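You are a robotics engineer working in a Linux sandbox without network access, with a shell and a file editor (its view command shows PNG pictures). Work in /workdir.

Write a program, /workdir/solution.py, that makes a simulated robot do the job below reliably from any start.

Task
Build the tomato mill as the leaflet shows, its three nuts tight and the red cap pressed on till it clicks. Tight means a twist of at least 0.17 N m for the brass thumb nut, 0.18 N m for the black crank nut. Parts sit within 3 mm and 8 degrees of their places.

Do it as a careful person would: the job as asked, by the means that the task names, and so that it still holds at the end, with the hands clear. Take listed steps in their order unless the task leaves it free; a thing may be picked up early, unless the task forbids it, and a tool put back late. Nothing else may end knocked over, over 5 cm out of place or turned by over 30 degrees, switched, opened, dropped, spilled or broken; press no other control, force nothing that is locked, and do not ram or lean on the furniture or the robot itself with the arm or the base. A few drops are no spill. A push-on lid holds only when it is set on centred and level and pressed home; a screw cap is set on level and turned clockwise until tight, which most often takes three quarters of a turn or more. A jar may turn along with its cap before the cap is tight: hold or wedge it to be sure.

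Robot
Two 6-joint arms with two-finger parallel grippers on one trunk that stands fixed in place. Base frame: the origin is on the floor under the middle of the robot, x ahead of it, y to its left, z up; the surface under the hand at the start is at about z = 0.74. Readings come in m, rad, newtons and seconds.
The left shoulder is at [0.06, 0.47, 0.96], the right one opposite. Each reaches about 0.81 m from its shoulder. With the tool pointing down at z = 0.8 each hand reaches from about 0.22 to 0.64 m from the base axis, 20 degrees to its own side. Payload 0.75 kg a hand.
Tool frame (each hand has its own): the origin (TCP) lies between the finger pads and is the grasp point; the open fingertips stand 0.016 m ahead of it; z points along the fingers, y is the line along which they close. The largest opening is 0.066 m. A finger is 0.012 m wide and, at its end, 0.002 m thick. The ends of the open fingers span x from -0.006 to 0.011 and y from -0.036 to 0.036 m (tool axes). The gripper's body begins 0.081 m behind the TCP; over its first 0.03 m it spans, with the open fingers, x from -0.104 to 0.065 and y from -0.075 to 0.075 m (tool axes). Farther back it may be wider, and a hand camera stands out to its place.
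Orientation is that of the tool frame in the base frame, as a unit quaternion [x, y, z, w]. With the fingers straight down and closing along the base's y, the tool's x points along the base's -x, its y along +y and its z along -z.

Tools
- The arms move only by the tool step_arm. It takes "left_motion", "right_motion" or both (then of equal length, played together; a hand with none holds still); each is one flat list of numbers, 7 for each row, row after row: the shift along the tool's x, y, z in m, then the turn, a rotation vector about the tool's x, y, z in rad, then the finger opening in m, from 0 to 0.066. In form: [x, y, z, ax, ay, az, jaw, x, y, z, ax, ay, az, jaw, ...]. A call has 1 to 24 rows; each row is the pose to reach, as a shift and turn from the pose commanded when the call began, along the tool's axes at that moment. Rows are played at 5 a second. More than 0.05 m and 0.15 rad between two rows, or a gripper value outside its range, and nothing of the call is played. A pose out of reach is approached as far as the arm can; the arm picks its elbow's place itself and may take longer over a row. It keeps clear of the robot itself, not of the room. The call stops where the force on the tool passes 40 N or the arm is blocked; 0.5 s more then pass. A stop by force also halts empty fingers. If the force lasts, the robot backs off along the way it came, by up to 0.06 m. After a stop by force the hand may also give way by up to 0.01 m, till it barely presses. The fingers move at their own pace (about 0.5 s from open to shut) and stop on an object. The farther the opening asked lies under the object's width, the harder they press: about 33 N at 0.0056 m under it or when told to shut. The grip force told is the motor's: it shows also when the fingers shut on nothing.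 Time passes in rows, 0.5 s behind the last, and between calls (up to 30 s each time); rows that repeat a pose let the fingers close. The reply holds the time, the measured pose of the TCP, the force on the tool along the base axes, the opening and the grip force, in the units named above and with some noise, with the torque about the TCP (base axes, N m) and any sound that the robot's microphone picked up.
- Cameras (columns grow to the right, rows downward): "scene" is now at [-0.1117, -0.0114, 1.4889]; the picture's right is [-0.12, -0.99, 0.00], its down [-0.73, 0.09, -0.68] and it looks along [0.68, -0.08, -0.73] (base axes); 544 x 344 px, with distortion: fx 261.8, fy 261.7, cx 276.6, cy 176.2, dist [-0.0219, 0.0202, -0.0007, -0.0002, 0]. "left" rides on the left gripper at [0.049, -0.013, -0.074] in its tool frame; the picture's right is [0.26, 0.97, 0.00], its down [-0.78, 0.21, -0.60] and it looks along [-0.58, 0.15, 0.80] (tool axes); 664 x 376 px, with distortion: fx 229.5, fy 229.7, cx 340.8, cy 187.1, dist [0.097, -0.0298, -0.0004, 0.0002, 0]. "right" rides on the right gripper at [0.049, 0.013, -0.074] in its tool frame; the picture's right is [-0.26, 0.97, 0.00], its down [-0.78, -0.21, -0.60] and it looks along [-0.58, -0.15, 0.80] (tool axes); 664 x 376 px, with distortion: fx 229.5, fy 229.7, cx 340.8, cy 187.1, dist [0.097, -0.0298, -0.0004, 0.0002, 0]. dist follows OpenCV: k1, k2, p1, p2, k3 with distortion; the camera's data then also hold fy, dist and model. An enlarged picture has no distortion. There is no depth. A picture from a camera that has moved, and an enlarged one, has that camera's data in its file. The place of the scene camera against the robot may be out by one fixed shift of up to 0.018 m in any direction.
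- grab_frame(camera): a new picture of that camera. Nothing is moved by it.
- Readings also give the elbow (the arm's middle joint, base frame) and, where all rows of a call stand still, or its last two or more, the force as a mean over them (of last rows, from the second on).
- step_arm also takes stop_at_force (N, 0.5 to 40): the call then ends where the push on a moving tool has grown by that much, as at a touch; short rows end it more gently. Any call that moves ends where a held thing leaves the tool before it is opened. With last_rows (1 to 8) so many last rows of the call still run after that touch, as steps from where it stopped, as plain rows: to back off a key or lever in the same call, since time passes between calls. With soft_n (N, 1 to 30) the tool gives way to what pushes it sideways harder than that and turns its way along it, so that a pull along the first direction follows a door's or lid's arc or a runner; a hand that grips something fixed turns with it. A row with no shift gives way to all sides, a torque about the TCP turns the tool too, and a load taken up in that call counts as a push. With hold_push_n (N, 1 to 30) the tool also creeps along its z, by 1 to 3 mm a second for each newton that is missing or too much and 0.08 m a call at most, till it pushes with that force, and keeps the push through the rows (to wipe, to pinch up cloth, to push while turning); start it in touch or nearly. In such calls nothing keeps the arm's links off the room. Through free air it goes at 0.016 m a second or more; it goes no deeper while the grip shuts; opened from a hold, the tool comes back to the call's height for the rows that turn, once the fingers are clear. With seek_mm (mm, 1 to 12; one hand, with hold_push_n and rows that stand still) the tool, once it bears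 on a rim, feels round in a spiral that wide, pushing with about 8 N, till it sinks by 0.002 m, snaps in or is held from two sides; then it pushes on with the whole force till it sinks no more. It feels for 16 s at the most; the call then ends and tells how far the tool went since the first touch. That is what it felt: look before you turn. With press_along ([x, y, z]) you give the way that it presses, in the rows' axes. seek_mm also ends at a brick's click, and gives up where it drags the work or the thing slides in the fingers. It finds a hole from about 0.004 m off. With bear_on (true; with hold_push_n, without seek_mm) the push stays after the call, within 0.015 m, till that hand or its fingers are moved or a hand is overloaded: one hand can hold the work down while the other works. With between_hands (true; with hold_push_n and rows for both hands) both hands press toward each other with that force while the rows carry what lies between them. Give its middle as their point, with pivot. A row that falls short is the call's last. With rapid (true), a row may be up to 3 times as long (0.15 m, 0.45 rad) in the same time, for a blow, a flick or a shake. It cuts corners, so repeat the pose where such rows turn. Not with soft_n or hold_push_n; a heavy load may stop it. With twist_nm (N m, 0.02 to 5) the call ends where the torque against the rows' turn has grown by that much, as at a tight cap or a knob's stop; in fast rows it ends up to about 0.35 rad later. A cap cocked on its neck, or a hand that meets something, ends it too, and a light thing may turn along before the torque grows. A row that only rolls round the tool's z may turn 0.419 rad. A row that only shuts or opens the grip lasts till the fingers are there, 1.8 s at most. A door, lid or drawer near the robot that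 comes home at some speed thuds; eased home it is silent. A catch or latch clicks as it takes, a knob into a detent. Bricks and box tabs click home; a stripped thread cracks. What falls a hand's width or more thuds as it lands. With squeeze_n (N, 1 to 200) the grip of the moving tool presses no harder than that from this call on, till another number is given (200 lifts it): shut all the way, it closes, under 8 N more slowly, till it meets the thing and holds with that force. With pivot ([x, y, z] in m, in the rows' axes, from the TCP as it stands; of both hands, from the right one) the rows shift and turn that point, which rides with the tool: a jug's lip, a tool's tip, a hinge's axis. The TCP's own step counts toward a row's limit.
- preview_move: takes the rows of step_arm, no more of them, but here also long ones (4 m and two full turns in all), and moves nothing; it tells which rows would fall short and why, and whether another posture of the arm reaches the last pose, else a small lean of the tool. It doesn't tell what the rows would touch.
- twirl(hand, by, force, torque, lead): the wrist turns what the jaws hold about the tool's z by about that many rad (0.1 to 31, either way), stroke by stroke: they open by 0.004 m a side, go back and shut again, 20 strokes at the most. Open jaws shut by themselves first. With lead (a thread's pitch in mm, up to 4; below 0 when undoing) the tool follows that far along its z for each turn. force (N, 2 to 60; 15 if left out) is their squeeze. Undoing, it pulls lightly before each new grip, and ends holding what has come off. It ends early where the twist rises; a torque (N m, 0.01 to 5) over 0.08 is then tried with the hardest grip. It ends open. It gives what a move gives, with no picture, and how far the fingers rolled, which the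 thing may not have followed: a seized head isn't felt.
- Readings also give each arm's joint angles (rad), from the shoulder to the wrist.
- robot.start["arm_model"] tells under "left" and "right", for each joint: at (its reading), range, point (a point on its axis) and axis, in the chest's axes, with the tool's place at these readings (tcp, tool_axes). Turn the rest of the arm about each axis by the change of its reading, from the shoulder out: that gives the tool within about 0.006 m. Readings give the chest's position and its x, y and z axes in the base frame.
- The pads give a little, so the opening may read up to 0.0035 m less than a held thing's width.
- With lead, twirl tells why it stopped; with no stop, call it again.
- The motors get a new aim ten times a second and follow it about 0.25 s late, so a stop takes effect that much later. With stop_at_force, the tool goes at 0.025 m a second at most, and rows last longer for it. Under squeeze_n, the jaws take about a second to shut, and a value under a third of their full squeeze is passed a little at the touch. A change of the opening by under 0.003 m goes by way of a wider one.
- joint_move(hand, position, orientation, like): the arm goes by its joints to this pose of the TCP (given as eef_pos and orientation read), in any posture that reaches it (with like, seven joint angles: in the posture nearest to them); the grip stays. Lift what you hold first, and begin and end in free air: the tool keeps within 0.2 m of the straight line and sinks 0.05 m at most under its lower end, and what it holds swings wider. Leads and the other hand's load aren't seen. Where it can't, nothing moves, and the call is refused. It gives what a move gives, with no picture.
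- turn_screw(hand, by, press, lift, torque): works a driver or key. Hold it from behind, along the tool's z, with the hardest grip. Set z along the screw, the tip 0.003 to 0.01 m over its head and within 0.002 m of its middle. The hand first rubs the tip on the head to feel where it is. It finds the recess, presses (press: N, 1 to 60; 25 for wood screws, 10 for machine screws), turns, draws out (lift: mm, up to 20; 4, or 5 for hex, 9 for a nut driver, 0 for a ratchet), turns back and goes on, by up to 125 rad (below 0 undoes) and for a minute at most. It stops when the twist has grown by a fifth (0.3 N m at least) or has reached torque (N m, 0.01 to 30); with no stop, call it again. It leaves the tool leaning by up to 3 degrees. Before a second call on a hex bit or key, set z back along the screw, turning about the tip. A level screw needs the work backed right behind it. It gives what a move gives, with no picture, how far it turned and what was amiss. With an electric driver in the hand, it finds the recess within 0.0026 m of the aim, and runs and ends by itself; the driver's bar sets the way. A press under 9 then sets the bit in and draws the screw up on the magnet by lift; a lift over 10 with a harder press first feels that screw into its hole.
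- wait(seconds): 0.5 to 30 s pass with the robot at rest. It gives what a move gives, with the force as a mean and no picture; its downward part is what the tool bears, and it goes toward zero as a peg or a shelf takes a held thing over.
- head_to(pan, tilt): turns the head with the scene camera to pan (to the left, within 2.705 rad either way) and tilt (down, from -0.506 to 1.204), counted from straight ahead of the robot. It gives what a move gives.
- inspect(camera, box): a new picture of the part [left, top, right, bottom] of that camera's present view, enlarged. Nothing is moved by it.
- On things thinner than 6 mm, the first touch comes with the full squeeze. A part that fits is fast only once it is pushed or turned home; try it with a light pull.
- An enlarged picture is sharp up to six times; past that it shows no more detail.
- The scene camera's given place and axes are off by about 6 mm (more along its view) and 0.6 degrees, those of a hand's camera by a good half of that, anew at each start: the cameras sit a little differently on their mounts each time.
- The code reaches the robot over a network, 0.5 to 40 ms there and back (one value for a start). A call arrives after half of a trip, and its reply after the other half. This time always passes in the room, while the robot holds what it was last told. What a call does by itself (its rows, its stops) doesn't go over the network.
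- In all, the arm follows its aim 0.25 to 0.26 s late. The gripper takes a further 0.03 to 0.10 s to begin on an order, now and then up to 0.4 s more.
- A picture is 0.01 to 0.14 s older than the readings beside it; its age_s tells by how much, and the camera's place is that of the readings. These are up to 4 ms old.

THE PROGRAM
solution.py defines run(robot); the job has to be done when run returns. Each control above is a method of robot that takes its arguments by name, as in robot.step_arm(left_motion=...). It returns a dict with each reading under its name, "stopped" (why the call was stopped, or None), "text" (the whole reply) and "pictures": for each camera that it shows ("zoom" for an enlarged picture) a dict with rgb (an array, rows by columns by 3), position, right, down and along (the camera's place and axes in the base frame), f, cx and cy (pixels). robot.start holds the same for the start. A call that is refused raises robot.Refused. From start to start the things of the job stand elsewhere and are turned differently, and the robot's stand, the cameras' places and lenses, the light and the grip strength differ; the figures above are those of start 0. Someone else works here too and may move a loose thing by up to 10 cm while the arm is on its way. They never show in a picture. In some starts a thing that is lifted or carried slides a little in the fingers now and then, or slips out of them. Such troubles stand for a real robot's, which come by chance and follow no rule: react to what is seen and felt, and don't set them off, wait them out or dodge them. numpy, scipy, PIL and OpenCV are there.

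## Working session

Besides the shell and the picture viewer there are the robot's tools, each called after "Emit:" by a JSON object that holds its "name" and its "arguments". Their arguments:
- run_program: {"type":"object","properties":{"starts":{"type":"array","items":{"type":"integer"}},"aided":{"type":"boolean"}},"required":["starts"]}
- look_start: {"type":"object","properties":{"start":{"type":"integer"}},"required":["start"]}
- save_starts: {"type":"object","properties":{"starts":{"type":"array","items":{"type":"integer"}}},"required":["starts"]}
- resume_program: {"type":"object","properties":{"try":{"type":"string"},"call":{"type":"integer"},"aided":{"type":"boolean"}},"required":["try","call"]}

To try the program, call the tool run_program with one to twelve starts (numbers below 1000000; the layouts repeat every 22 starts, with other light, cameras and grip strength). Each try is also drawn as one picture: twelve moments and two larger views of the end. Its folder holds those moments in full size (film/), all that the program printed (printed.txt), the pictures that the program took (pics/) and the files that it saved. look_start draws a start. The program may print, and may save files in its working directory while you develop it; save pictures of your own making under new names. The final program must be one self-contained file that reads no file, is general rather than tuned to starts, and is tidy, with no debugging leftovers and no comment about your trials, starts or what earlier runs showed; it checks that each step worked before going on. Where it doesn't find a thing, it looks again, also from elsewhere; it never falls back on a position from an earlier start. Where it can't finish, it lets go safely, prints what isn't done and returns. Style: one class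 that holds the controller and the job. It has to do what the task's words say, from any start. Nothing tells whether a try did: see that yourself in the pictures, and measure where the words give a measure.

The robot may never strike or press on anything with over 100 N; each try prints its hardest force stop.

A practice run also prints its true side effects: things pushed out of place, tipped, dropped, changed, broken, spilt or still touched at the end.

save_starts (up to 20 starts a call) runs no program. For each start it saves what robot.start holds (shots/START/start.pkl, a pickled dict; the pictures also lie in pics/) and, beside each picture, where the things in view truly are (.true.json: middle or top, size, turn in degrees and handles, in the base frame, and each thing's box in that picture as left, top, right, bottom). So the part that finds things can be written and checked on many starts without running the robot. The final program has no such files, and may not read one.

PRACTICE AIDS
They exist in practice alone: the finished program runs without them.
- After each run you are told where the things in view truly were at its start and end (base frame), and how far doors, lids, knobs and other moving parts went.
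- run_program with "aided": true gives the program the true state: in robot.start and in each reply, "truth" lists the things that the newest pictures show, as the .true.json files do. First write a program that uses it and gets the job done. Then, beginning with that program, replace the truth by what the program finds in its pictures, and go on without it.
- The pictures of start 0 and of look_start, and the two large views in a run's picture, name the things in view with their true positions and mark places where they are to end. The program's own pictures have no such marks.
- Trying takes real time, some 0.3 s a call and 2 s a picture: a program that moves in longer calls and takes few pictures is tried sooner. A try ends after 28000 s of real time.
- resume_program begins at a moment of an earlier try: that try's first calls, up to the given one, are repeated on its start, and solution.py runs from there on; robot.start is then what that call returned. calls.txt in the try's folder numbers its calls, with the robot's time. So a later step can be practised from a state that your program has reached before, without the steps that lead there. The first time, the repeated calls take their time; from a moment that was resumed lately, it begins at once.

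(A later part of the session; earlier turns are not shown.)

```bash
cd /workdir && cat src/i_plan.py
```

```text
    # ------------------------------------------------------------ planning

    def balls(self, hand, q, opening, load=None):
        """Balls (x, y, z, radius) that cover an arm from the elbow on, and a load given in the tool's frame."""
        finger = FINGER_BALLS + [0, opening / 2, 0, 0]
        balls = np.vstack([finger, finger * [1, -1, 1, 1], BODY_BALLS] + [load] * (load is not None))
        elbow, wrist = chain(hand, q)[2][2:4]
        return np.vstack([np.c_[apply(self.tool(hand, q), balls[:, :3]), balls[:, 3]],
                          np.c_[np.linspace(wrist, elbow, 7), np.full(7, 0.045)]])

    def obstacles(self, without=None, site=None):
        """Kind and pose of all parts but one; with a site, as they will be when that one's turn comes."""
        poses = {part.name: part.pose for part in self.parts.values() if part is not without and part.pose is not None}
        if site is not None:
            names = list(PARTS)
            poses.update({name: site @ shift(built_place(name)) for name in names[:names.index(without.name)]
                          if not self.parts[name].mounted})
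        return [(PARTS[name], T) for name, T in poses.items()]

    def clearance(self, hand, path, opening, obstacles, load=None, other=None):
        """For each posture of a path, the gap between the arm and the room, the obstacles and other balls."""
        balls = np.array([self.balls(hand, q, opening, load) for q in path])
        P, r = balls[..., :3].reshape(-1, 3), balls[..., 3].ravel()
        gap = np.min([distance(shape, P) for shape in self.furniture] + [P[:, 2] - TABLE], axis=0) - r
        for kind, T in obstacles:
            near = norm(P - middle_of(kind, T)) - r < girth(kind) + 0.04
            if near.any():
                gap[near] = np.minimum(gap[near], distance(SHAPES[kind], apply(inv(T), P[near])) - r[near])
        near = np.zeros(len(P), bool) if other is None else norm(P - other[-10, :3]) < 0.3
        if near.any():
            gap[near] = np.minimum(gap[near], (norm(P[near, None] - other[:, :3]) - other[:, 3]).min(axis=1) - r[near])
        return (gap * nimbleness(r)).reshape(len(path), -1).min(axis=1)

    def route(self, hand, goal):
        """The corners of a clear way through joint space from where the arm is to the goal."""
        arm = self.arms[hand]
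        load, other = None, self.balls(OTHER[hand], self.arms[OTHER[hand]].q, self.arms[OTHER[hand]].opening)
        if arm.held:
            load = part_balls(arm.held.shape)
            load[:, :3] = apply(arm.held.in_hand, load[:, :3])

        def raised(q, k):
            return q + k * (RAISED - q) * [0, 1, 1, 1, 1, 0]

        random = np.random.default_rng(0)
        options = [[]] + [[raised(arm.q, a), raised(goal, b)] for a, b in product((0.3, 0.6, 1.0), repeat=2)]
        options += [[raised(q, random.uniform(0, 1)) + random.normal(0, [0.15, 0.15, 0.15, 0.2, 0.3, 0.6])
                     for q in (arm.q, goal)] for _ in range(40)]
        best = np.inf, None
        for count, vias in enumerate(options):
            if best[0] < 0.2 + 0.03 * count:
                break
            corners = [arm.q] + [np.clip(q, JOINT_LOW, JOINT_HIGH) for q in vias] + [goal]
            path = [arm.q] + self.in_steps(hand, corners, 0.018)
            gaps = self.clearance(hand, path, arm.opening, self.obstacles(arm.held), load, other)
            steps = np.arange(len(path))
            wanted = np.minimum(0.03, np.minimum(gaps[0] + 0.003 * steps, gaps[-1] + 0.003 * steps[::-1]))
            cost = 0.003 * len(path) + np.sum((np.maximum(wanted - gaps, 0) / 0.012) ** 2)
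            if cost < best[0] and np.all(gaps > np.minimum(wanted, 0.012) - 0.006):
                best = cost, corners
        if best[1] is None:
            raise Trouble('the %s arm finds no clear way' % hand)
        return best[1]

    def ease(self, hand, places, ways, height):
        """Postures and their cost for each place of a part and each of the grasps ways.

        The hand has to come from the stand-off and to hold the part at the given height above its place."""
        T = places[..., None, :, :] @ np.array([grasp.pose for grasp in ways])
        T = np.stack([T, backed(T), shift(height * Z) @ T], axis=-3)
        offsets, flex, base, tip, _ = np.split(self.arms[hand].error, ERROR_GROUPS)
        paths = inverse(hand, shift(-base) @ T @ shift(-tip)) - offsets - flex * joint_loads(hand, RAISED)
        return paths, posture_cost(paths).max(axis=-1)

    def crowding(self, hand, path, opening, obstacles, kind, T):
        """The cost of the room that a hand lacks along a path that begins at a part with the pose T."""
        gap = self.clearance(hand, path[:1], opening, [(kind, T)] * bool(kind) + obstacles)[0]
        if gap > 0.003:
            gap = min(gap, self.clearance(hand, path[1:], opening, obstacles).min())
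        return np.interp(gap, (0.003, 0.005, 0.007, 0.015), (12, 8, 1, 0)) if gap > 0.003 else np.inf

    def best_place(self, hand, grasp, kind, places, paths, costs, obstacles):
        """The cost and the pose of that one of a part's like poses at which a grasp works best."""
        least, place = np.inf, None
        for i in np.argsort(costs):
            if costs[i] < least - 0.1:
                cost = costs[i] + self.crowding(hand, paths[i], grasp.opening, obstacles, kind, places[i])
                least, place = (cost, places[i]) if cost < least else (least, place)
        return least, place

    def fitters(self, part):
        """The hands that may mount a part: one of them has to hold the crank against the black nut."""
        return [self.worker] if part.kind == 'black' else list(SIDE)

    def transfer(self, part, source, targets, ways, obstacles, final=False):
        """The best way for one hand to carry a part to one of some places, on the table or finally in the mill.

        None if there is no way; else its turn leads from the first of the targets to the part's new pose."""
        sources = source @ spins(KINDS[part.kind].turn)
        ends, options, best = (sources[sources[:, 2, :3] @ source[2, :3] > 0.8], targets), [], None
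        for hand in (self.fitters(part) if final else SIDE) if ways else ():
            eased = (self.ease(hand, ends[0], ways, LIFT),
                     self.ease(hand, ends[1], ways, SEATS[part.name].clear * MM if final else LIFT))
            options += [(grasp.cost + sum(cost[:, i].min() for _, cost in eased), hand, grasp,
                         [(paths[:, i], cost[:, i]) for paths, cost in eased]) for i, grasp in enumerate(ways)]
        for hope, hand, grasp, eased in sorted(options, key=lambda option: option[0]):
            if hope >= (best.cost - 0.2 if best else np.inf):
                break
            second, end = self.best_place(hand, grasp, part.kind, ends[1], *eased[1], obstacles)
            if end is not None:
                first, start = self.best_place(hand, grasp, part.kind, ends[0], *eased[0], obstacles)
                if grasp.cost + first + second < (best.cost if best else np.inf):
                    best = Transfer(grasp.cost + first + second, hand,
                                    grasp._replace(pose=inv(source) @ start @ grasp.pose),
                                    inv(targets[0]) @ end @ inv(start) @ source)
        return best

    def gap_to(self, part, a, b):
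        """How far a part's footprint lies from the stretches between the points a and b."""
        points = np.linspace(*spine(part.kind, part.pose), 7)
        return np.min([gap_to_line(p, a, b) for p in points], axis=0) - KINDS[part.kind].half_width

    def stand_sweep(self, goals):
        """The stand's spine at some moments of its way to one or many goals."""
        now = self.parts['stand'].pose
        return [spine('stand', now + t * (goals - now)) for t in np.linspace(0, 1, 5)]

    def in_the_way(self, part, goals):
        """Whether a part lies where the stand has to pass, or too near its goal to be taken from there."""
        sweep = self.stand_sweep(goals)
        gaps = [self.gap_to(part, a, b) - KINDS['stand'].half_width for a, b in sweep]
        moves = norm(sweep[0][0] - sweep[-1][0]) + norm(sweep[0][1] - sweep[-1][1]) > 0.012
        return moves & (np.min(gaps, axis=0) < 0.012)

    def choose_site(self):
        """The pose for the stand, within the arms' reach from above, that takes the least work to get to."""
        now = self.parts['stand'].pose
        sites = np.array([shift([x, y, 0]) @ now @ spin(a) for x in np.arange(-26, 9) * 0.01
                          for y in np.arange(-30, 31) * 0.01 for a in np.arange(-10, 11) * 0.1])
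        sites = sites[(workability(sites) > 0.016) & (np.min(spine('stand', sites), axis=0)[:, 0] > 0.27)]
        work = sum(norm((sites - now) @ [s * STUD * MM, 0, 0, 1]) for s in (1, -1)) / 0.1
        moves = {}
        for part, name in product(self.loose(), SEATS):
            if name == part.name or part.kind == PARTS[name] == 'brass':
                gain = HAND * np.sin(min(0.6, max(grasp.tilt for grasp in grasps(part.kind) if grasp.final)))
                need = []
                for hand in SIDE:
                    serves = norm((sites @ np.r_[built_place(name), 1] - np.r_[shoulder(hand), 1])[:, :2]) < 0.54 + gain
                    far = norm((part.pose[:3, 3] - shoulder(hand))[:2])
                    need.append(np.where(serves, (far > 0.575 + gain) + 2.5 * (far > 0.72), 9))
                moves[part.name, name] = np.maximum(np.min(need, axis=0), self.in_the_way(part, sites))
        first, second = (name for name in SEATS if PARTS[name] == 'brass')
        work += sum(count for (name, _), count in moves.items() if PARTS[name] != 'brass')
        work += np.minimum(*(moves.get((first, a), 0) + moves.get((second, b), 0)
                             for a, b in ((first, second), (second, first))))
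        return sites[work.argmin()]

    def mounting(self, part, source, site):
        """The best way to mount a part from a pose on the table, once its turn has come; or None."""
        goal = self.seat(part) if self.parts[SEATS[part.name].support].mounted else site @ shift(built_place(part.name))
        ways = [grasp for grasp in grasps(part.kind) if grasp.final]
        return self.transfer(part, source, goal @ spins(KINDS[part.kind].turn), ways, self.obstacles(part, site), True)

    def free_spots(self, part):
        """Places on the table that have room for a part, however it is turned, and the room to spare."""
        radius = KINDS[part.kind].radius + KINDS[part.kind].middle
        spots = np.array([shift([x, y, TABLE]) for x in np.arange(0.215 + radius, 0.62, 0.025)
                          for y in np.arange(-0.6, 0.57, 0.025)])
        room = np.min([distance(shape, spots[:, :3, 3] + 0.01 * Z) for shape in self.furniture]
                      + [gap_to_line(spots[:, :2, 3], *spine(other.kind, other.pose)) - KINDS[other.kind].half_width
                         for other in self.lying() if other is not part], axis=0) - radius
        return spots[room > 0.012], room[room > 0.012]

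    def choose_rest(self, hand):
        """A place on the table, best the one it came from, where a part can be set down as it is held."""
        part = self.arms[hand].held
        lying = pose(part.source[:3, :3], rest_of(part.kind, part.source)[:3, 3])
        places = np.vstack([part.source[None], *(self.free_spots(part)[0][:, None] @ spins(np.pi / 4) @ lying)])
        places = places[places[:, 2, 3] < TABLE + lying[2, 3] + 0.005]
        grasp = Grasp(inv(part.in_hand), 0, self.arms[hand].opening + 0.012, 0, False, 0)
        paths, costs = self.ease(hand, shift(0.005 * Z) @ places, [grasp], LIFT)
        costs = costs[:, 0] + 10 * norm((places - part.source)[:, :2, 3])
        place = self.best_place(hand, grasp, None, places, paths[:, 0], costs, self.obstacles(part))[1]
        if place is None:
            raise Trouble('there is no place to put the %s down' % part.name)
        return place

    def choose_spot(self, part, site):
        """A move to a free place on the table, from which the part can be mounted or at least passed on."""
        kind, seat = KINDS[part.kind], SEATS[part.name]
        radius, (spots, room) = kind.radius + kind.middle, self.free_spots(part)
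        new = np.min([norm(spots[:, :2, 3] - p[:2]) for p in [part.pose[:3, 3]] + part.visited], axis=0) > 0.037
        spots, room = spots[new], room[new]
        swept = np.min([gap_to_line(spots[:, :2, 3], a, b) for a, b in self.stand_sweep(site)], axis=0)
        swept = swept < KINDS['stand'].half_width + radius + 0.02
        ways, seats = grasps(part.kind), site @ shift(built_place(part.name)) @ spins(kind.turn)
        now, later = self.obstacles(part), self.obstacles(part, site)
        give, take, detour = [], [], []
        for hand in SIDE:
            there = self.ease(hand, spots[:, None] @ spins(np.pi / 4), ways, LIFT)[1].min(axis=1)
            there += [grasp.cost for grasp in ways]
            give.append((there + self.ease(hand, part.pose @ spins(kind.turn), ways, LIFT)[1].min(axis=0)).min(axis=1))
            paths, costs = self.ease(hand, seats, ways, seat.clear * MM)
            mount = [self.best_place(hand, grasp, part.kind, seats, paths[:, i], costs[:, i], later)[0]
                     if grasp.final and hand in self.fitters(part) else np.inf for i, grasp in enumerate(ways)]
            take.append((there + mount).min(axis=1) + np.where(swept, np.inf, 0))
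            detour.append(10 + min(mount) + np.minimum(3 * there.min(axis=1), 10)
                          + 10 * norm(spots[:, :2, 3] - shoulder(hand)[:2]))
        detour = np.min(detour, axis=0)
        extra = 2 * np.maximum(0, 1 - room / 0.04) + 2 * norm(spots[:, :2, 3] - part.pose[:2, 3])
        hope = np.min(give, axis=0) + np.minimum(np.min(take, axis=0), detour) + extra
        best, tried = (np.inf, None, None), []
        for i in np.argsort(hope):
            if hope[i] + 0.3 * len(tried) >= best[0] or len(tried) == 30:
                break
            if all(norm(spots[i, :3, 3] - other) > 0.03 for other in tried):
                tried.append(spots[i, :3, 3])
                first = self.transfer(part, part.pose, spots[i] @ spins(0), ways, now)
                if first:
                    second = not swept[i] and self.mounting(part, spots[i] @ first.turn, site)
                    cost = first.cost + (second.cost if second else detour[i]) + extra[i]
                    best = (cost, first, spots[i] @ first.turn) if cost < best[0] else best
        return best

    def choose_turn(self, part):
        """A move that stands a fallen part up, or readies it for the next quarter turn, or frees it; and its goal."""
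        obstacles, (spots, room) = self.obstacles(part), self.free_spots(part)
        rest, (upright, side) = rest_of(part.kind, part.pose), rests(part.kind)[:2]
        awkward = [np.abs(norm(spots[:, :2, 3] - shoulder(hand)[:2]) - 0.42) - 2 * np.minimum(room, 0.07)
                   + 0.2 * norm(spots[:, :2, 3] - part.pose[:2, 3]) + 0.2 * np.abs(spots[:, 1, 3])
                   + 5 * np.maximum(0.33 - spots[:, 0, 3], 0) for hand in SIDE]
        places = np.vstack(spots[np.argsort(awkward, axis=1)[:, :21:5].ravel(), None] @ spins(np.pi / 4))
        steps = [(side, upright), (rest, side)] if rest[2, 2] < -0.99 else [(upright, None), (rest, upright)]
        for goal, then in steps + [(rest, None)]:
            targets = places[::8 if goal[2, 2] < -0.99 else 1] @ goal
            if then is not None:
                ways = turning_grasps(part.kind, goal, then)
                later = [self.transfer(part, T, T @ inv(goal) @ spins(np.pi / 6) @ then, ways, obstacles) for T in targets]
                targets = targets[[plan is not None and plan.cost < 8 for plan in later]]
            plan = len(targets) and self.transfer(part, part.pose, targets, turning_grasps(part.kind, rest, goal), obstacles)
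            if plan:
                return plan, targets[0] @ plan.turn
        raise Hopeless('there is no way to stand the %s up again' % part.name)

    def choose_drag(self, site):
        """The best next pull on one of the stand's posts toward a site: hand, grasp and the shift."""
        stand, best = self.parts['stand'], (np.inf, None)
        for s in (1, -1):
            post = shift([s * STUD * MM, 0, 0])
            left = ((site - stand.pose) @ post)[:3, 3]
            by = left * min(1.0, 0.1 / (norm(left) + 1e-9))
            ways = [Grasp(post @ pinch((0, 0, height), azimuth, tilt, depth=10), 0.0148, 0.036, tilt, False,
                          (height - 45) / 50 + (tilt - 0.75) ** 2)
                    for height in (50, 75) for azimuth in np.arange(24) * np.pi / 12 for tilt in (0.65, 0.8, 0.95)]
            places = np.array([shift(t * by) @ stand.pose for t in (0, 0.33, 0.67, 1.1)])
            for hand in SIDE:
                paths, costs = self.ease(hand, places, ways, 0)
                costs = costs.max(axis=0) + [grasp.cost for grasp in ways] - 8 * norm(left) / max(
                    norm((site - stand.pose) @ [k * STUD * MM, 0, 0, 1]) for k in (1, -1))
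                for i in np.argsort(costs):
                    if costs[i] < best[0]:
                        cost = costs[i] + self.crowding(hand, np.vstack(paths[:, i, :2]), ways[i].opening,
                                                        self.obstacles(stand), 'stand', stand.pose)
                        best = (cost, (hand, ways[i], by)) if cost < best[0] else best
        if best[1] is None:
            raise Trouble('no hand can pull the stand')
        return best[1]

    def swept(self, hand, q):
        """An arm's balls for each of the rolls through which it can turn a nut."""
        return np.array([self.balls(hand, np.r_[q[:5], SIDE[hand] * roll], NUT_OPENING) for roll in ROLLS])

    def choose_hold(self, worker, q):
        """A grasp on the crank's pin for the other hand, and the rolls that it leaves to the worker at q."""
        hand, crank, swept = OTHER[worker], self.parts['crank'], self.swept(worker, q)
        ways = [Grasp(pinch((PIN, 0, 28), azimuth, tilt, depth=10) @ spin(flip), 0.0089, 0.028, tilt, False, 0)
                for azimuth, tilt, flip in product(np.arange(36) * np.pi / 18, np.arange(0.8, 1.6, 0.12), (0, np.pi))]
        paths, costs = self.ease(hand, crank.pose, ways, 0)
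        best = np.inf, None
        for i in np.argsort(costs):
            if costs[i] + 3 >= best[0]:
                break
            balls = np.vstack([self.balls(hand, posture, ways[i].opening) for posture in paths[i, :2]])
            gaps = (norm(swept[:, :, None, :3] - balls[:, :3]) - swept[..., 3:] - balls[:, 3]).min(axis=(1, 2))
            blocked = np.r_[-1, np.flatnonzero(gaps < 0.014), len(ROLLS)]
            k = np.diff(blocked).argmax()
            free = ROLLS[blocked[k] + 1:blocked[k + 1]]
            if len(free) > 5:
                cost = costs[i] + 16 / np.ptp(free) + self.crowding(
                    hand, paths[i, :2], ways[i].opening, self.obstacles(crank), 'crank', crank.pose)
                best = (cost, (ways[i], free[[0, -1]])) if cost < best[0] else best
        return best[1]

    def choose_lookout(self, hand, part, focus, least_dip):
        """A posture from which a free hand's camera sees a part from the side."""
        worker, sight = OTHER[hand], unit(np.array([-0.42, -0.11 * SIDE[hand], 0.9]))
        aimed = pose(rot(unit(np.cross(sight, Z)) * angle(sight, Z))) @ shift(-self.arms[hand].mount[:3, 3])
        ways = list(product(np.arange(24) * np.pi / 12, least_dip + 0.15 * np.arange(3), (0.25, 0.3, 0.35, 0.42)))
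        eyes = np.array([shift(focus) @ pose(rot_z(bearing) @ rot_y(np.pi / 2 + dip)) @ shift(-far * Z)
                         for bearing, dip, far in ways])
        postures = inverse(hand, eyes[:, None] @ spins(np.pi / 6) @ aimed)
        costs = posture_cost(postures) + np.array([[3 * dip + 10 * far] for _, dip, far in ways])
        other = self.balls(worker, self.arms[worker].q, OPEN)
        if part.kind == 'brass' and part.hand:
            other = np.vstack([*self.swept(worker, self.arms[worker].q)[::2, 2 * len(FINGER_BALLS):], other])
        best = np.inf, self.arms[hand].q
        for i in np.argsort(costs.min(axis=1)):
            q, cost = postures[i, costs[i].argmin()], costs[i].min()
            if cost < best[0] and self.clearance(hand, [q], OPEN, self.obstacles(), other=other)[0] > 0.05:
                view = self.placed(SimpleNamespace(camera=worker, arms={worker: (self.arms[worker].q, self.arms[worker].opening)},
                                                   f=400, centre=np.zeros(2), size=np.zeros(2)))
                view.eye = eyes[i]
                shown, whole = (len(outline(view, [(part.shape, part.pose)], screens, margin=-2000)[0])
                                for screens in (self.screens_for(view, part), []))
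                cost += 6 * (1 - shown / max(whole, 1))
                best = (cost, q) if cost < best[0] else best
        return best[1]
```

```bash
cd /workdir && cat src/g_class.py src/h_look.py
```

```text
# ---------------------------------------------------------------- the controller and the job

class Trouble(Exception):
    """A step did not go as it should."""


class Hopeless(Trouble):
    """A thorough search has come to nothing."""


class Astray(Trouble):
    """A part is not where it was thought to be."""

    def __init__(self, part, how):
        super().__init__('the %s %s' % (part.name, how))
        self.part = part


class MillBuilder:
    """Drives the arms, keeps the estimate of the scene, and builds the mill step by step."""

    def __init__(self, robot):
        self.robot = robot
        self.covariance = np.zeros((0, 0))
        self.head = SimpleNamespace(error=np.zeros(6), slot=self.new_slot(HEAD_DOUBT))
        self.arms = {hand: SimpleNamespace(
            q=None, aim=None, jaw=OPEN, opening=OPEN, force=None, twist=None, held=None,
            mount=camera_mount(hand), error=np.zeros(len(ARM_DOUBT)), slot=self.new_slot(ARM_DOUBT),
            looked_from=np.zeros(6), drive=DRIVE.copy(),
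            drive_doubt=np.array([np.diag(row ** 2) for row in DRIVE_DOUBT]))
            for hand in SIDE}
        self.parts = {name: SimpleNamespace(
            name=name, kind=kind, shape=SHAPES[kind], pose=None, slot=self.new_slot(np.eye(6)),
            hand=None, in_hand=None, source=None, fitter=None, mounted=False, visited=[])
            for name, kind in PARTS.items()}
        self.furniture, self.worker, self.sound = [DECK], 'right', ''
        self.lenses, self.undone = robot.start['pictures'], [*SEATS, 'last turn of the crank']
        self.read(robot.start)
        for arm in self.arms.values():
            arm.aim = arm.q

    # ------------------------------------------------------------ the estimate

    def new_slot(self, doubt):
        first = len(self.covariance)
        self.covariance = np.pad(self.covariance, (0, len(doubt)))
        self.covariance[first:, first:] = doubt
        return slice(first, first + len(doubt))

    def forget(self, slot, doubt):
        self.covariance[slot], self.covariance[:, slot] = 0, 0
        self.covariance[slot, slot] = doubt

    def read(self, reply):
        """Takes in a reply's readings; the tool's pose is told more finely than the joint angles."""
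        weights = np.array([6, 6, 6, 1, 1, 1.0])
        for hand, arm in self.arms.items():
            q = np.delete(np.array(reply[hand + '_joint angles']), 2)
            told = pose(Rotation.from_quat(reply[hand + '_orientation']).as_matrix(), reply[hand + '_eef_pos'])
            J = jacobian(hand, q) * weights[:, None]
            arm.q = q + np.linalg.solve(J.T @ J + np.eye(6), J.T @ (weights * twist(forward(hand, q), told)))
            arm.opening, arm.force = reply[hand + '_opening'], np.array(reply[hand + '_contact_force'])
            arm.twist = -told[:3, 2] @ reply[hand + '_ft_torque']
        self.sound = reply.get('heard') or self.sound
        self.carry()
        return reply

    def carry(self):
        """Lets the held parts follow their hands."""
        for hand, arm in self.arms.items():
            if arm.held:
                arm.held.pose = self.tool(hand) @ arm.held.in_hand

    def loads(self, hand, q, push=np.zeros(3)):
        held = self.arms[hand].held
        return joint_loads(hand, q, -push - (KINDS[held.kind].weight * Z if held else 0))

    def tool(self, hand, q=None):
        """The true pose of the tool at the joint readings q, or as it stands."""
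        arm = self.arms[hand]
        q = arm.q if q is None else q
        offsets, flex, base, tip, local = np.split(arm.error, ERROR_GROUPS)
        return nudged(shift(base) @ forward(hand, q + offsets + flex * self.loads(hand, q)) @ shift(tip), local)

    def joints(self, hand, T):
        """The joint readings at which the tool truly has the pose T; None if it cannot get there."""
        offsets, flex, base, tip, local = np.split(self.arms[hand].error, ERROR_GROUPS)
        true = inverse(hand, shift(-base) @ nudged(T, -local) @ shift(-tip))
        if np.isnan(true).any():
            return None
        q = true - offsets - flex * self.loads(hand, true - offsets)
        q = true - offsets - flex * self.loads(hand, q)
        q[5] = wrap(q[5])
        return q if np.all((q > JOINT_LOW) & (q < JOINT_HIGH)) else None

    def snap(self, camera, point=None, radius=None):
        """A picture, of the whole view or enlarged about a point of the room."""
        native = self.lenses[camera]
        size = np.array(native['rgb'].shape[1::-1])
        middle, half = size / 2, size / 2
        if point is not None:
            seen = apply(inv(self.head.pose if camera == 'scene' else self.tool(camera) @ self.arms[camera].mount),
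                         point)
            depth = max(seen[2], 0.03)
            slope = np.clip(seen[:2] / depth, -1.4, 1.4)
            slope *= 1 + native['dist'][0] * (slope @ slope) + native['dist'][1] * (slope @ slope) ** 2
            half = size / size[1] * np.clip(native['f'] * radius / depth, size[1] / 12, size[1] / 2)
            middle = np.clip(native['f'] * slope + [native['cx'], native['cy']], half, size - half)
        box = [int(round(value)) for value in (*(middle - half), *(middle + half))]
        shot = self.robot.inspect(camera=camera, box=box)['pictures']['zoom']
        picture = make_picture(shot['rgb'], shot['f'], (shot['cx'], shot['cy']), None)
        picture.camera, picture.arms = camera, {hand: (arm.q, arm.opening) for hand, arm in self.arms.items()}
        if camera == 'scene':
            axes = Rotation.from_matrix(np.c_[shot['right'], shot['down'], shot['along']]).as_matrix()
            self.head.pose = picture.told = pose(axes, shot['position'])
            self.covariance[self.head.slot, self.head.slot] += HEAD_DOUBT / 1000
        return self.placed(picture)

    def placed(self, picture):
        """Gives a picture its camera's pose and its screens as they are estimated now."""
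        picture.screens = []
        for hand, (q, opening) in picture.arms.items():
            picture.screens.append((fingers(opening), self.tool(hand, q)))
            if hand == picture.camera:
                picture.eye = self.tool(hand, q) @ self.arms[hand].mount
            else:
                picture.screens.append((Shape(balls=[self.balls(hand, q, opening)[2 * len(FINGER_BALLS):]]), np.eye(4)))
        if picture.camera == 'scene':
            picture.eye = nudged(picture.told, self.head.error)
        return picture

    def arm_columns(self, hand, q, pivot):
        """How each error of an arm moves its tool about the pivot."""
        # What the model of the arm leaves unexplained holds only near the posture in which it was seen.
        arm = self.arms[hand]
        local, kept = slice(arm.slot.stop - 6, arm.slot.stop), np.exp(-norm((q - arm.looked_from) * POSTURE_SCALE))
        arm.looked_from = q
        arm.error[-6:] *= kept
        self.covariance[local] *= kept
        self.covariance[:, local] *= kept
        self.covariance[local, local] += (1 - kept ** 2) * ARM_DOUBT[-6:, -6:]
        self.carry()
        T, J = self.tool(hand, q), jacobian(hand, q + arm.error[:6])
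        return lever(T[:3, 3], pivot) @ np.c_[J, J * self.loads(hand, q), np.eye(6, 3), np.eye(6, 3) @ T[:3, :3], np.eye(6)]

    def sensitivity(self, picture, pivot, part=None):
        """How each error of the estimate moves a part, about the pivot, against a picture's camera.

        A held part's own error is a move about the pads, in the tool's axes."""
        H = np.zeros((6, len(self.covariance)))
        if part and part.hand:
            H[:, self.arms[part.hand].slot] = self.arm_columns(part.hand, picture.arms[part.hand][0], pivot)
            T = self.tool(part.hand)
            H[:, part.slot] = lever(apply(T, PADS), pivot) @ np.kron(np.eye(2), T[:3, :3])
        elif part:
            H[:, part.slot] = lever(part.pose[:3, 3], pivot)
        if picture.camera == 'scene':
            picture.eye = nudged(picture.told, self.head.error)
            H[:, self.head.slot] = -lever(picture.eye[:3, 3], pivot)
        else:
            H[:, self.arms[picture.camera].slot] -= self.arm_columns(picture.camera, picture.arms[picture.camera][0], pivot)
            self.placed(picture)
        return H

    def absorb(self, H, prior, found):
        """The Kalman update for a fit that was made with this prior."""
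        gain = self.covariance @ H.T @ np.linalg.inv(prior)
        self.covariance -= gain @ (prior - np.linalg.inv(np.linalg.inv(prior) + found.information)) @ gain.T
        self.covariance = (self.covariance + self.covariance.T) / 2
        change = gain @ found.move
        for owner in (self.head, *self.arms.values()):
            owner.error += change[owner.slot]
        for part in self.parts.values():
            if part.hand:
                part.in_hand = nudged(part.in_hand, change[part.slot], PADS)
            elif part.pose is not None:
                part.pose = nudged(part.pose, change[part.slot])
        self.carry()

    def lying(self):
        """The parts whose place is known and that no hand holds."""
        return [part for part in self.parts.values() if part.pose is not None and not part.hand]

    def loose(self):
        """The parts on the table that are still to be mounted."""
        return [part for part in self.lying() if not part.mounted and part.kind != 'stand']

    def built(self, *kinds):
        """The parts of the mill so far, or those of some kinds."""
        return [part for part in self.lying() if part.mounted and (part.kind in kinds or not kinds)]


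    # ------------------------------------------------------------ looking

    def middle(self, part):
        return middle_of(part.kind, part.pose)

    def screens_for(self, picture, part):
        """The picture's screens and the parts that may stand between its camera and this part."""
        eye, found = picture.eye[:3, 3], list(picture.screens)
        for other in self.parts.values():
            if other is not part and other.pose is not None and gap_to_line(
                    self.middle(other), eye, self.middle(part)) < girth(part.kind) + girth(other.kind):
                found.append((other.shape, other.pose))
        return found

    def observe(self, picture, part, slips=(0,)):
        """Measures a part in a picture and refines the estimate; None if too little of it can show.

        slips: covariances, from the likeliest on, of what may have happened to the part unseen."""
        pivot = self.middle(part)
        H = self.sensitivity(picture, pivot, part)
        bodies, screens = [(part.shape, part.pose)], self.screens_for(picture, part)
        prior, enough = H @ self.covariance @ H.T + SHAPE_DOUBT, 14
        if np.trace(prior[:3, :3]) > (2.5 * MM) ** 2 or len(slips) > 1:
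            enough = np.clip(0.25 * len(outline(picture, bodies, margin=-2000)[0]), 10, 60)
        if len(outline(picture, bodies, screens)[0]) < enough:
            return None
        prior += depth_doubt(part.kind, pivot - picture.eye[:3, 3])
        priors = [prior + H[:, part.slot] @ (slip + np.zeros((6, 6))) @ H[:, part.slot].T for slip in slips]
        fits = [match(picture, bodies, pivot, prior, screens) for prior in priors]
        i = np.argmax([merit(*pair) for pair in zip(fits, priors)] - (0.03 if part.hand else 0.12) * np.arange(len(fits)))
        if fits[i].share < LEAST_SHARE or surprise(fits[i], priors[i]) > 30:
            return False
        self.covariance[part.slot, part.slot] += slips[i]
        self.absorb(H, priors[i], fits[i])
        return True

    def observe_all(self, picture):
        """Measures all parts that no hand holds; gives the outcome by their names."""
        return {part.name: self.observe(picture, part)
                for part in sorted(self.lying(), key=lambda part: -KINDS[part.kind].radius)}

    def groups(self):
        """The parts of the mill that may slide as one, and those that may turn as one, with their doubts."""
        groups = (self.built(), MILL_SLIP), (self.built('rotor'), CRANK_TURN), (self.built(*CRANKED), CRANK_TURN)
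        return [(parts, doubt) for parts, doubt in groups if parts]

    def move_group(self, parts, move, doubt):
        """Notes a common move of parts, about the first one's origin, and the doubt about it."""
        origin, G = parts[0].pose[:3, 3], np.zeros((len(self.covariance), 6))
        for part in parts:
            part.pose = nudged(part.pose, move, origin)
            G[part.slot] = lever(origin, part.pose[:3, 3])
        self.covariance += G @ doubt @ G.T

    def jostle(self):
        """Allows for the little that a touch may have moved the mill and turned its crank."""
        for parts, doubt in self.groups():
            self.move_group(parts, np.zeros(6), doubt / 50)

    def track(self, picture, parts, doubt):
        """Lets a group of parts follow a larger move, if a picture shows that they have made one."""
        bodies, names = [(part.shape, part.pose) for part in parts], [part.name for part in parts]
        screens = picture.screens + [(part.shape, part.pose) for part in self.parts.values()
                                     if part.name not in names and part.pose is not None and (part.hand or part.mounted)]
        seen = outline(picture, bodies, screens)[0]
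        if len(seen) < 80:
            return
        pivot = seen.mean(axis=0)
        H = self.sensitivity(picture, pivot, parts[0])
        A, prior = H[:, parts[0].slot], H @ self.covariance @ H.T + 4 * SHAPE_DOUBT
        still, wide = merit(match(picture, bodies, pivot, prior, screens, 1), prior), prior + A @ doubt @ A.T
        if still < 0.72:
            moved = match(picture, bodies, pivot, wide, screens)
            if merit(moved, wide) > max(still + 0.08, LEAST_SHARE):
                self.move_group(parts, doubt @ A.T @ np.linalg.solve(wide, moved.move), doubt / 10)

    def observe_mill(self, picture):
        """Measures the parts of the mill; gives the outcome by their names. Only the head sees the mill whole."""
        for parts, doubt in self.groups():
            if picture.camera == 'scene' or doubt is CRANK_TURN:
                self.track(picture, parts, doubt)
        return {part.name: self.observe(picture, part) for part in self.built()}

    def head_view(self):
        return self.snap('scene', apply(self.parts['stand'].pose, 0.1 * Z), 0.125)

    def lock_on(self, picture):
        """Matches all parts as one, for a camera whose place is known only roughly."""
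        pivot = on_plane(picture, picture.centre, TABLE)
        H = self.sensitivity(picture, pivot)
        prior, bodies = H @ self.covariance @ H.T + HEAD_DOUBT, [(part.shape, part.pose) for part in self.lying()]
        eye, fits = picture.eye, []
        for roll in (-0.09, -0.045, 0, 0.045, 0.09):
            turn = np.r_[0, 0, 0, roll * eye[:3, 2]]
            for score, by in slide(picture, [(shape, nudged(T, turn, pivot)) for shape, T in bodies], 90,
                                   picture.screens, 2):
                fits.append((score, turn + np.r_[eye[:3, :2] @ by * norm(pivot - eye[:3, 3]) / picture.f, 0, 0, 0]))
        fits = [fit([picture], bodies, pivot, prior, picture.screens, (20, 12, 8, 6, 4, 3), start)
                for _, start in sorted(fits, key=lambda pair: -pair[0])[:5]]
        found = max(fits, key=lambda found: found.share * found.count ** 0.3, default=None)
        if found and found.share > 0.3:
            blunt = np.linalg.inv(np.linalg.inv(found.information) + spread(3, 3, 3, 0.7, 0.7, 0.7))
            self.absorb(H, prior, found._replace(information=blunt))
            return True
        return False

    def find_mount(self, hand, pictures):
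        """Measures where a hand's camera sits against its fingers."""
        mount, bodies = camera_mount(hand), [(fingers(self.arms[hand].opening), np.eye(4))]
        for picture in pictures:
            picture.eye = mount
        prior, pivot = spread(3, 3, 3, 0.3, 0.3, 0.3), mount[:3, 3]
        starts = [np.r_[mount[:3, :3] @ np.r_[by * 0.09 / picture.f, depth], 0, 0, 0]
                  for picture in pictures[:3] for _, by in slide(picture, bodies, 25, count=1)
                  for depth in (-0.005, 0, 0.005)]
        best = max((fit(pictures, bodies, pivot, prior, (), (8, 6, 4, 3, 2), start) for start in starts),
                   key=lambda found: found.share)
        self.arms[hand].mount = inv(nudged(np.eye(4), best.move, pivot)) @ mount
        return best.share

    def tie(self, part, support, doubt):
        """Lets a part share the errors of the part that it sits on."""
        A = lever(support.pose[:3, 3], part.pose[:3, 3])
        self.covariance[part.slot] = A @ self.covariance[support.slot]
        self.covariance[:, part.slot] = self.covariance[:, support.slot] @ A.T
        self.covariance[part.slot, part.slot] += doubt

    def follow_stand(self, last):
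        """Lets what is mounted go along with the stand, which has moved from the pose last."""
        stand = self.parts['stand']
        for part in self.built():
            if part is not stand:
                part.pose = stand.pose @ inv(last) @ part.pose
                self.tie(part, stand, SEAT_DOUBT)

    def lay(self, part, T, doubt):
        """Notes that a part lies on the table at about the pose T, give or take doubt (mm)."""
        rest = rest_of(part.kind, T)
        axis = 0 if abs(rest[2, 2]) > 0.99 else 2
        part.pose = pose(rot_z(heading(T[:3, axis]) - heading(rest[:3, axis])), [*T[:2, 3], TABLE]) @ rest
        self.forget(part.slot, spread(doubt, doubt, 0.2, 0.1, 0.1, min(doubt, 4) if KINDS[part.kind].turn or axis else 0.1))

    def sorted_out(self, picture):
        """The picture sorted by colour, with the furniture and the known parts struck out."""
        picture.screens += [(part.shape, part.pose) for part in self.lying()] + [(self.furniture[-1], np.eye(4))]
        sort_colours(picture)
        return picture

    def scan_table(self):
        """Enlarged head pictures that cover the table."""
        return [self.sorted_out(self.snap('scene', np.array([0.41, y, TABLE]), 0.22)) for y in (0.36, 0.0, -0.38)]

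    def find_leaflet(self):
        picture = self.snap('scene')
        sort_colours(picture)
        self.furniture = [DECK, leaflet_block(picture)]

    def adopt(self, part, find):
        """Takes a find into the estimate."""
        self.lay(part, find.pose, 30)
        H = self.sensitivity(find.picture, self.middle(part), part)
        self.absorb(H, H @ self.covariance @ H.T + SHAPE_DOUBT,
                    Fit(np.zeros(6), np.linalg.inv(spread(3, 3, 3, 2, 2, 2)), 1, 1))

    def discover(self, part, pictures, ways):
        """Searches colour-sorted pictures for a part that lies in one of the given ways."""
        find = spot(pictures, part.kind, ways)
        if find.score < LEAST_SCORE:
            return False
        self.adopt(part, find)
        for picture in pictures:
            picture.unexplained &= ~covered(picture, [(part.shape, part.pose)])
        return True

    def examine(self, part):
        """Looks at a part on the table from close by; tells whether it is there, and notes how it lies."""
        hand = min(SIDE, key=lambda hand: norm(self.middle(part) - shoulder(hand)))
        self.park(OTHER[hand])
        self.post_camera(hand, part, self.middle(part), 0.7)
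        picture = self.close_up(hand, part, 0.025)
        picture.screens = self.screens_for(picture, part)
        find, part.pose = recognise(picture, part.kind, self.middle(part)), None
        if find:
            self.adopt(part, find)
            self.observe(picture, part)
        return find is not None

    def survey(self):
        """Finds the parts with the head, then learns both arms' errors by looking at them from all over."""
        for hand in SIDE:
            self.follow(hand, [self.arms[hand].q, PARKED])
        self.read(self.robot.head_to(pan=0.0, tilt=0.87))
        self.find_leaflet()
        tiles = self.scan_table()
        for part in sorted(self.parts.values(), key=lambda part: -KINDS[part.kind].radius):
            self.discover(part, tiles, [np.eye(4)])
        pictures = []
        for hand, arm in self.arms.items():
            seen = []
            for place, *angles in SURVEY:
                self.follow(hand, [arm.q, self.joints(hand, pointing(hand, place * np.array([1, SIDE[hand], 1]), *angles))])
                seen.append(self.snap(hand))
            self.follow(hand, [arm.q, PARKED])
            self.find_mount(hand, seen)
            locked = 0
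            for picture in (seen[i] for i in (6, 3, 4, 5, 2, 1, 0)):
                locked += locked < 3 and self.lock_on(self.placed(picture))
                if locked:
                    self.observe_all(picture)
            pictures += seen
            self.loosen(hand)
        # A second pass, from the first one's result, is free of its errors of linearisation.
        for arm in self.arms.values():
            self.forget(arm.slot, np.diag(np.diag(ARM_DOUBT) * np.r_[[0.1] * 6, [1] * 18]))
        self.forget(self.head.slot, HEAD_DOUBT / 10)
        for part in self.lying():
            self.lay(part, part.pose, 3)
        outcomes = [self.observe_all(self.placed(picture)) for picture in pictures + tiles]
        for part in self.lying():
            seen = [outcome[part.name] for outcome in outcomes]
            if seen.count(True) <= seen.count(False):
                part.pose = None
        self.find_leaflet()

    def close_up(self, hand, part, margin=0.012):
        return self.snap(hand, self.middle(part), girth(part.kind) + margin)

    def look_at(self, hand, part, margin=0.012):
        """Measures a part in an enlarged picture of a hand's camera."""
        return self.observe(self.close_up(hand, part, margin), part)

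    def search_views(self):
        """Pictures to search in: those of the head, then those of each hand from all over the table."""
        for hand in SIDE:
            self.park(hand)
        yield self.scan_table()
        for hand in SIDE:
            for place, *angles in SURVEY[1:]:
                self.travel(hand, pointing(hand, place * np.array([1, SIDE[hand], 1]), *angles))
                yield [self.sorted_out(self.snap(hand))]
            self.park(hand)

    def regain(self, part):
        """Finds a part again, anywhere on the table; one that is not there may still be on the mill."""
        last, mounted = part.pose, part.mounted
        part.pose, part.mounted = None, False
        try:
            found = any(self.discover(part, pictures, rests(part.kind)) and self.examine(part)
                        for pictures in self.search_views())
        finally:
            if part.pose is None and mounted:
                part.pose, part.mounted = last, True
        if not found and not mounted:
            raise Hopeless('the %s is nowhere to be seen' % part.name)
        if part.kind == 'stand' and last is not None:
            part.pose = max(part.pose @ spins(np.pi), key=lambda T: T[:3, 0] @ last[:3, 0])
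            self.follow_stand(last)
        elif part.mounted:
            self.tie(part, self.parts[SEATS[part.name].support], LOOSE_DOUBT)
```

```bash
cd /workdir && cp -r src /tmp/src_bak7 && cat dev/ed.py && cat dev/wrap.py && grep -h "borne\|tighten" runs/031_start17/log.txt | head -20
```

```text
def edit(p,*pairs):
    p='/workdir/src/'+p if '/' not in p else p
    s=open(p).read()
    for a,b in zip(pairs[::2],pairs[1::2]):
        assert s.count(a)==1,(p,s.count(a),a)
        s=s.replace(a,b)
    open(p,'w').write(s)
def between(p,a,b,new):
    """replace from the start of a up to (not including) b; b=None: to the end"""
    p='/workdir/src/'+p if '/' not in p else p
    s=open(p).read(); i=s.index(a); j=len(s) if b is None else s.index(b,i+1)
    open(p,'w').write(s[:i]+new+s[j:])
"""Development wrapper: traces, overlays, checkpoints."""
import sys,pickle,time,functools,traceback,os,glob
sys.path.insert(0,'/workdir/dev')
from data import *
class Proxy:
    def __init__(s,robot,n=0): s.r=robot; s.n=n; s.start=robot.start; s.Refused=robot.Refused; s.clock=0; s.last=None; s.truth={}; s.heard=None
    def __getattr__(s,name):
        f=getattr(s.r,name)
        def call(**k):
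            s.n+=1; r=f(**k); s.last=r; s.clock=r.get('clock',s.clock)
            if r.get('truth'): s.truth=r['truth']
            if s.heard: s.heard(name,k,r)
            return r
        return call
def fmt(x):
    if isinstance(x,SimpleNamespace): return getattr(x,'name',getattr(x,'camera','ns'))
    if isinstance(x,np.ndarray): return str((x[:3,3]*1000).round(1)) if x.shape==(4,4) else str(x.round(3)) if x.size<8 else 'arr'
    if isinstance(x,Grasp): return 'G(tilt %.2f)'%x.tilt
    if isinstance(x,Transfer): return 'T(%.1f %s %s)'%(x.cost,x.hand,fmt(x.grasp))
    if isinstance(x,float): return '%.4f'%x
    if callable(x) or isinstance(x,(list,tuple)): return '.'
    return str(x)
def mmdeg(x): return np.r_[x[:3]*1000,np.degrees(x[3:])].round(1)
TRACED='survey lay_out move_aside drag_stand fetch mount pick put_down approach insert regain screw start_nut press back_off align_crank examine stand_up turn_crank'.split()
SAVED='survey lay_out fetch mount'.split()
class Dev(MillBuilder):
    overlays=True; verbose=True
    def setup(s):
        s.trace=[]; s.out=open('log.txt','a'); s.depth=0; s.quiet=False; s.robot.heard=s.heard; os.makedirs('ov',exist_ok=True)
    def renew_aim(s,hand):
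        n=s.robot.n; q=s.arms[hand].q; last=s.robot.last; super().renew_aim(hand); d=(s.arms[hand].q-q)*1000
        if s.robot.last is last: s.log('SYNC refused')
        elif np.abs(d).max()>12: s.log('sync',d.round())
    def heard(s,name,k,r):
        if name=='inspect': return
        extra=[l for l in r['text'].split('\n') if l and not l.startswith(('left','right','chest','head','clock','truth','stops so'))]
        if r.get('stopped') or extra: s.log('!',' / '.join(extra)[:300],[a for a in r if not a.startswith(('left','right','chest','head','clock','truth','stop','text','pictures'))])
        s.trace.append((s.robot.n,{a:b for a,b in k.items() if 'motion' not in a},{h:s.arms[h].aim for h in SIDE},{a:b for a,b in r.items() if a not in('text','pictures','truth')}))
    def log(s,*a): print('%4d %6.1f'%(s.robot.n,s.robot.clock),'  '*s.depth+' '.join(str(x) for x in a),file=s.out,flush=True)
    def save(s,label,**extra):
        d={k:v for k,v in vars(s).items() if k not in('robot','out','lenses','pending','trace')}
        d['lenses']={c:{k:v for k,v in L.items()} for c,L in s.lenses.items()}
        pickle.dump((d,extra),open('ck_%04d_%s.pkl'%(s.robot.n,label.replace(' ','_')),'wb'))
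    def flush(s):
        p=getattr(s,'pending',None); s.pending=None
        if p and s.overlays and not s.quiet and p.tried:
            s.placed(p); im=cv2.resize(p.rgb[:,:,::-1],None,fx=1.5,fy=1.5,interpolation=cv2.INTER_CUBIC)
            for part,ok in p.tried:
                if part.pose is not None: draw(p,[(part.shape,part.pose)],s.screens_for(p,part),scale=1.5,im=im,pixels=6,colour=((0,255,255) if part.hand else (255,255,0)) if ok else (0,0,255))
            cv2.imwrite('ov/%04d_%s.jpg'%(p.n,p.camera),im,[cv2.IMWRITE_JPEG_QUALITY,88])
            s.log('see',p.camera[0],'; '.join(p.notes))
    def snap(s,*a):
        s.flush(); p=super().snap(*a); p.tried=[]; p.notes=[]; p.n=s.robot.n; s.pending=p; return p
    def read(s,reply):
        s.flush(); return super().read(reply)
    def absorb(s,H,prior,found):
        s.found=found; super().absorb(H,prior,found)
    def observe(s,picture,part,*a):
        s.found=None; old=mill.match; got=[]
        def spy(*a,**k): got.append(old(*a,**k)); return got[-1]
        mill.match=spy
        try: r=super().observe(picture,part,*a)
        finally: mill.match=old
        if got and not s.quiet:
            f=s.found or max(got,key=lambda g:g.share); picture.tried.append((part,r)); mv=mmdeg(f.move)
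            picture.notes.append('%s%s%s %.2f/%d %s'%('' if r else 'NO ',part.kind,'*%d'%[g is f for g in got].index(True) if len(got)>1 else '',f.share,f.count,' '.join('%g'%v for v in mv) if np.abs(mv).max()>0.75 else ''))
        return r
    def settle(s,hand,goal,slack,points=(PADS,),free=True):
        n=s.robot.n; r=super().settle(hand,goal,slack,points,free); T=s.tool(hand)
        s.log('settle',s.robot.n-n,mmdeg(np.r_[np.mean(apply(T,points)-apply(goal,points),axis=0),twist(goal,T)[3:]])); return r
    def survey(s):
        s.quiet=True; super().survey(); s.quiet=False
    def offs(s,p):
        T=p.pose; G=s.seat(p); return 'off %s tilt %.1f yaw %.1f'%(((T-G)[:3,3]*1000).round(1),np.degrees(angle(T[:3,2],Z)),np.degrees(wrap(heading(T[:3,0])-heading(G[:3,0]),np.pi/2)))
    def sits(s,p):
        r=super().sits(p); s.flush(); s.log('SITS' if r else 'NOT SITS',p.name,s.offs(p)); return r
    def roll(s,hand,to,jaw,*a,**k):
        q=s.arms[hand].q[5]; r=super().roll(hand,to,jaw,*a,**k); A=s.arms[hand]
        if getattr(s,'tight',None) is not None: s.tight.append('%.2f|%.1f|%.1f'%(A.twist,A.opening*1000,norm((s.tool(hand)-s.tight0)[:2,3])*1000))
        elif jaw==0: s.log('roll %.2f'%(SIDE[hand]*(A.q[5]-q)),k,'twist %.2f'%A.twist,s.state(hand),[s.offs(p) for p in s.parts.values() if p.kind in('brass','black') and p.mounted and norm((p.pose-s.tool(hand))[:3,3])<0.04])
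        return r
    def tighten(s,hand,limit):
        s.tight=[]; s.tight0=s.tool(hand)
        try: r=super().tighten(hand,limit)
        finally: s.log('TIGHTEN',' '.join(s.tight)); s.tight=None
        s.log('borne %.2f'%r); return r
    def haul(s,hand,by):
        s.hauling=[s.tool(hand)]; r=super().haul(hand,by); s.log('HAUL',hand,(by*1000).round(),' '.join(s.hauling[1:])); s.hauling=None; return r
    def move_group(s,parts,move,doubt):
        if np.any(move): s.log('GROUP',parts[0].name,mmdeg(move))
        super().move_group(parts,move,doubt)
    def send(s,hand,aims,**k):
        r=super().send(hand,aims,**k)
        A=s.arms[hand]
        if getattr(s,'pressing',0): s.log(s.state(hand))
        if getattr(s,'hauling',0): s.hauling.append('%.0f,%.0f,%.0f|%.0f|%.0f,%.0f'%(*((s.tool(hand)-s.hauling[0])[:3,3]*1000),(A.aim-A.q)[0]*1000,norm(A.force[:2]),A.force[2]))
        return r
    def press(s,hand):
        s.pressing=1
        try: return super().press(hand)
        finally: s.pressing=0
    def state(s,hand):
        a=s.arms[hand]; t=''
        if a.held and a.held.name in SEATS and s.parts[SEATS[a.held.name].support].mounted: t=s.offs(a.held)
        return t+' F %s w %.1f'%(a.force.round(1),a.opening*1000)
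    def steer(s,hand,goals,points,step=np.zeros(6),free=False):
        r=super().steer(hand,goals,points,step,free); p=s.arms[hand].held
        if p: T=p.pose; G=s.seat(p); s.trail=getattr(s,'trail',[])+['%s%.1f,%.1f,%.1f|%.0f'%('W' if len(goals)>1 else 'v' if step.any() else '',*((T-G)[:3,3]*1000),s.arms[hand].force[2])]
        return r
    def sink(s,hand,*a,**k):
        s.trail=['sink '+s.state(hand)+' ::']
        try: super().sink(hand,*a,**k)
        finally: s.log(' '.join(s.trail),'::',s.state(hand))
    def look_at_seat(s,hand):
        super().look_at_seat(hand); s.flush(); s.log('seen',s.state(hand))
    def examine(s,part):
        old=mill.refine; got=[]; point=s.middle(part)
        def spy(picture,name,T):
            f=old(picture,name,T); got.append(f); s.lastpic=(picture,name,point); return f
        mill.refine=spy
        try: r=super().examine(part)
        finally: mill.refine=old
        if not got: return r
        p,name,point=s.lastpic; pickle.dump((dict(rgb=p.rgb,f=p.f,centre=p.centre,eye=p.eye,screens=p.screens),name,point),open('ex_%04d.pkl'%s.robot.n,'wb'))
        s.log('EXAMINED',part.name,['%.2f/%d a%.2f'%(f.fit.share,f.fit.count,f.score) if f.fit else None for f in got],None if part.pose is None else part.pose[2,:3].round(1)); return r
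    def finish(s):
        s.flush(); pickle.dump(s.trace,open('trace.pkl','wb')); s.log('END cpu %.0f'%time.process_time())
def traced(name):
    f=getattr(Dev,name,None)
    if f is None: return
    def g(s,*a,**k):
        s.flush(); s.log(name,*[fmt(x) for x in a if name not in('sink','feel_round') or isinstance(x,float)]); s.depth+=1; t=time.process_time()
        try: r=f(s,*a,**k)
        except Trouble as e:
            if not getattr(e,'told',0): s.log('TROUBLE',type(e).__name__,e); e.told=1
            raise
        finally: s.flush(); s.depth-=1
        if r is not None and not isinstance(r,np.ndarray): s.log('->',fmt(r))
        if name in SAVED: s._pic=None; s.save(name+''.join('_'+x.name for x in a if isinstance(x,SimpleNamespace)),result=r if isinstance(r,Transfer) else None,args=[x for x in a if isinstance(x,(str,np.ndarray))])
        return r
    setattr(Dev,name,g)
for n in TRACED: traced(n)
def begin(robot,ck=None):
    if ck:
        f=glob.glob('/workdir/runs/'+ck+'*')[-1]; d,extra=pickle.load(open(f,'rb')); m=Dev.__new__(Dev); vars(m).update(d); m.robot=Proxy(robot,int(f.split('ck_')[1][:4])); m.extra=extra
        for p in m.parts.values(): p.shape=SHAPES[p.kind]; vars(p).setdefault('hand',None)
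    else: m=Dev(Proxy(robot))
    m.setup(); return m
 629  878.2     borne 0.28
 719 1043.9     borne 0.29
 921 1354.9     borne 0.26
```

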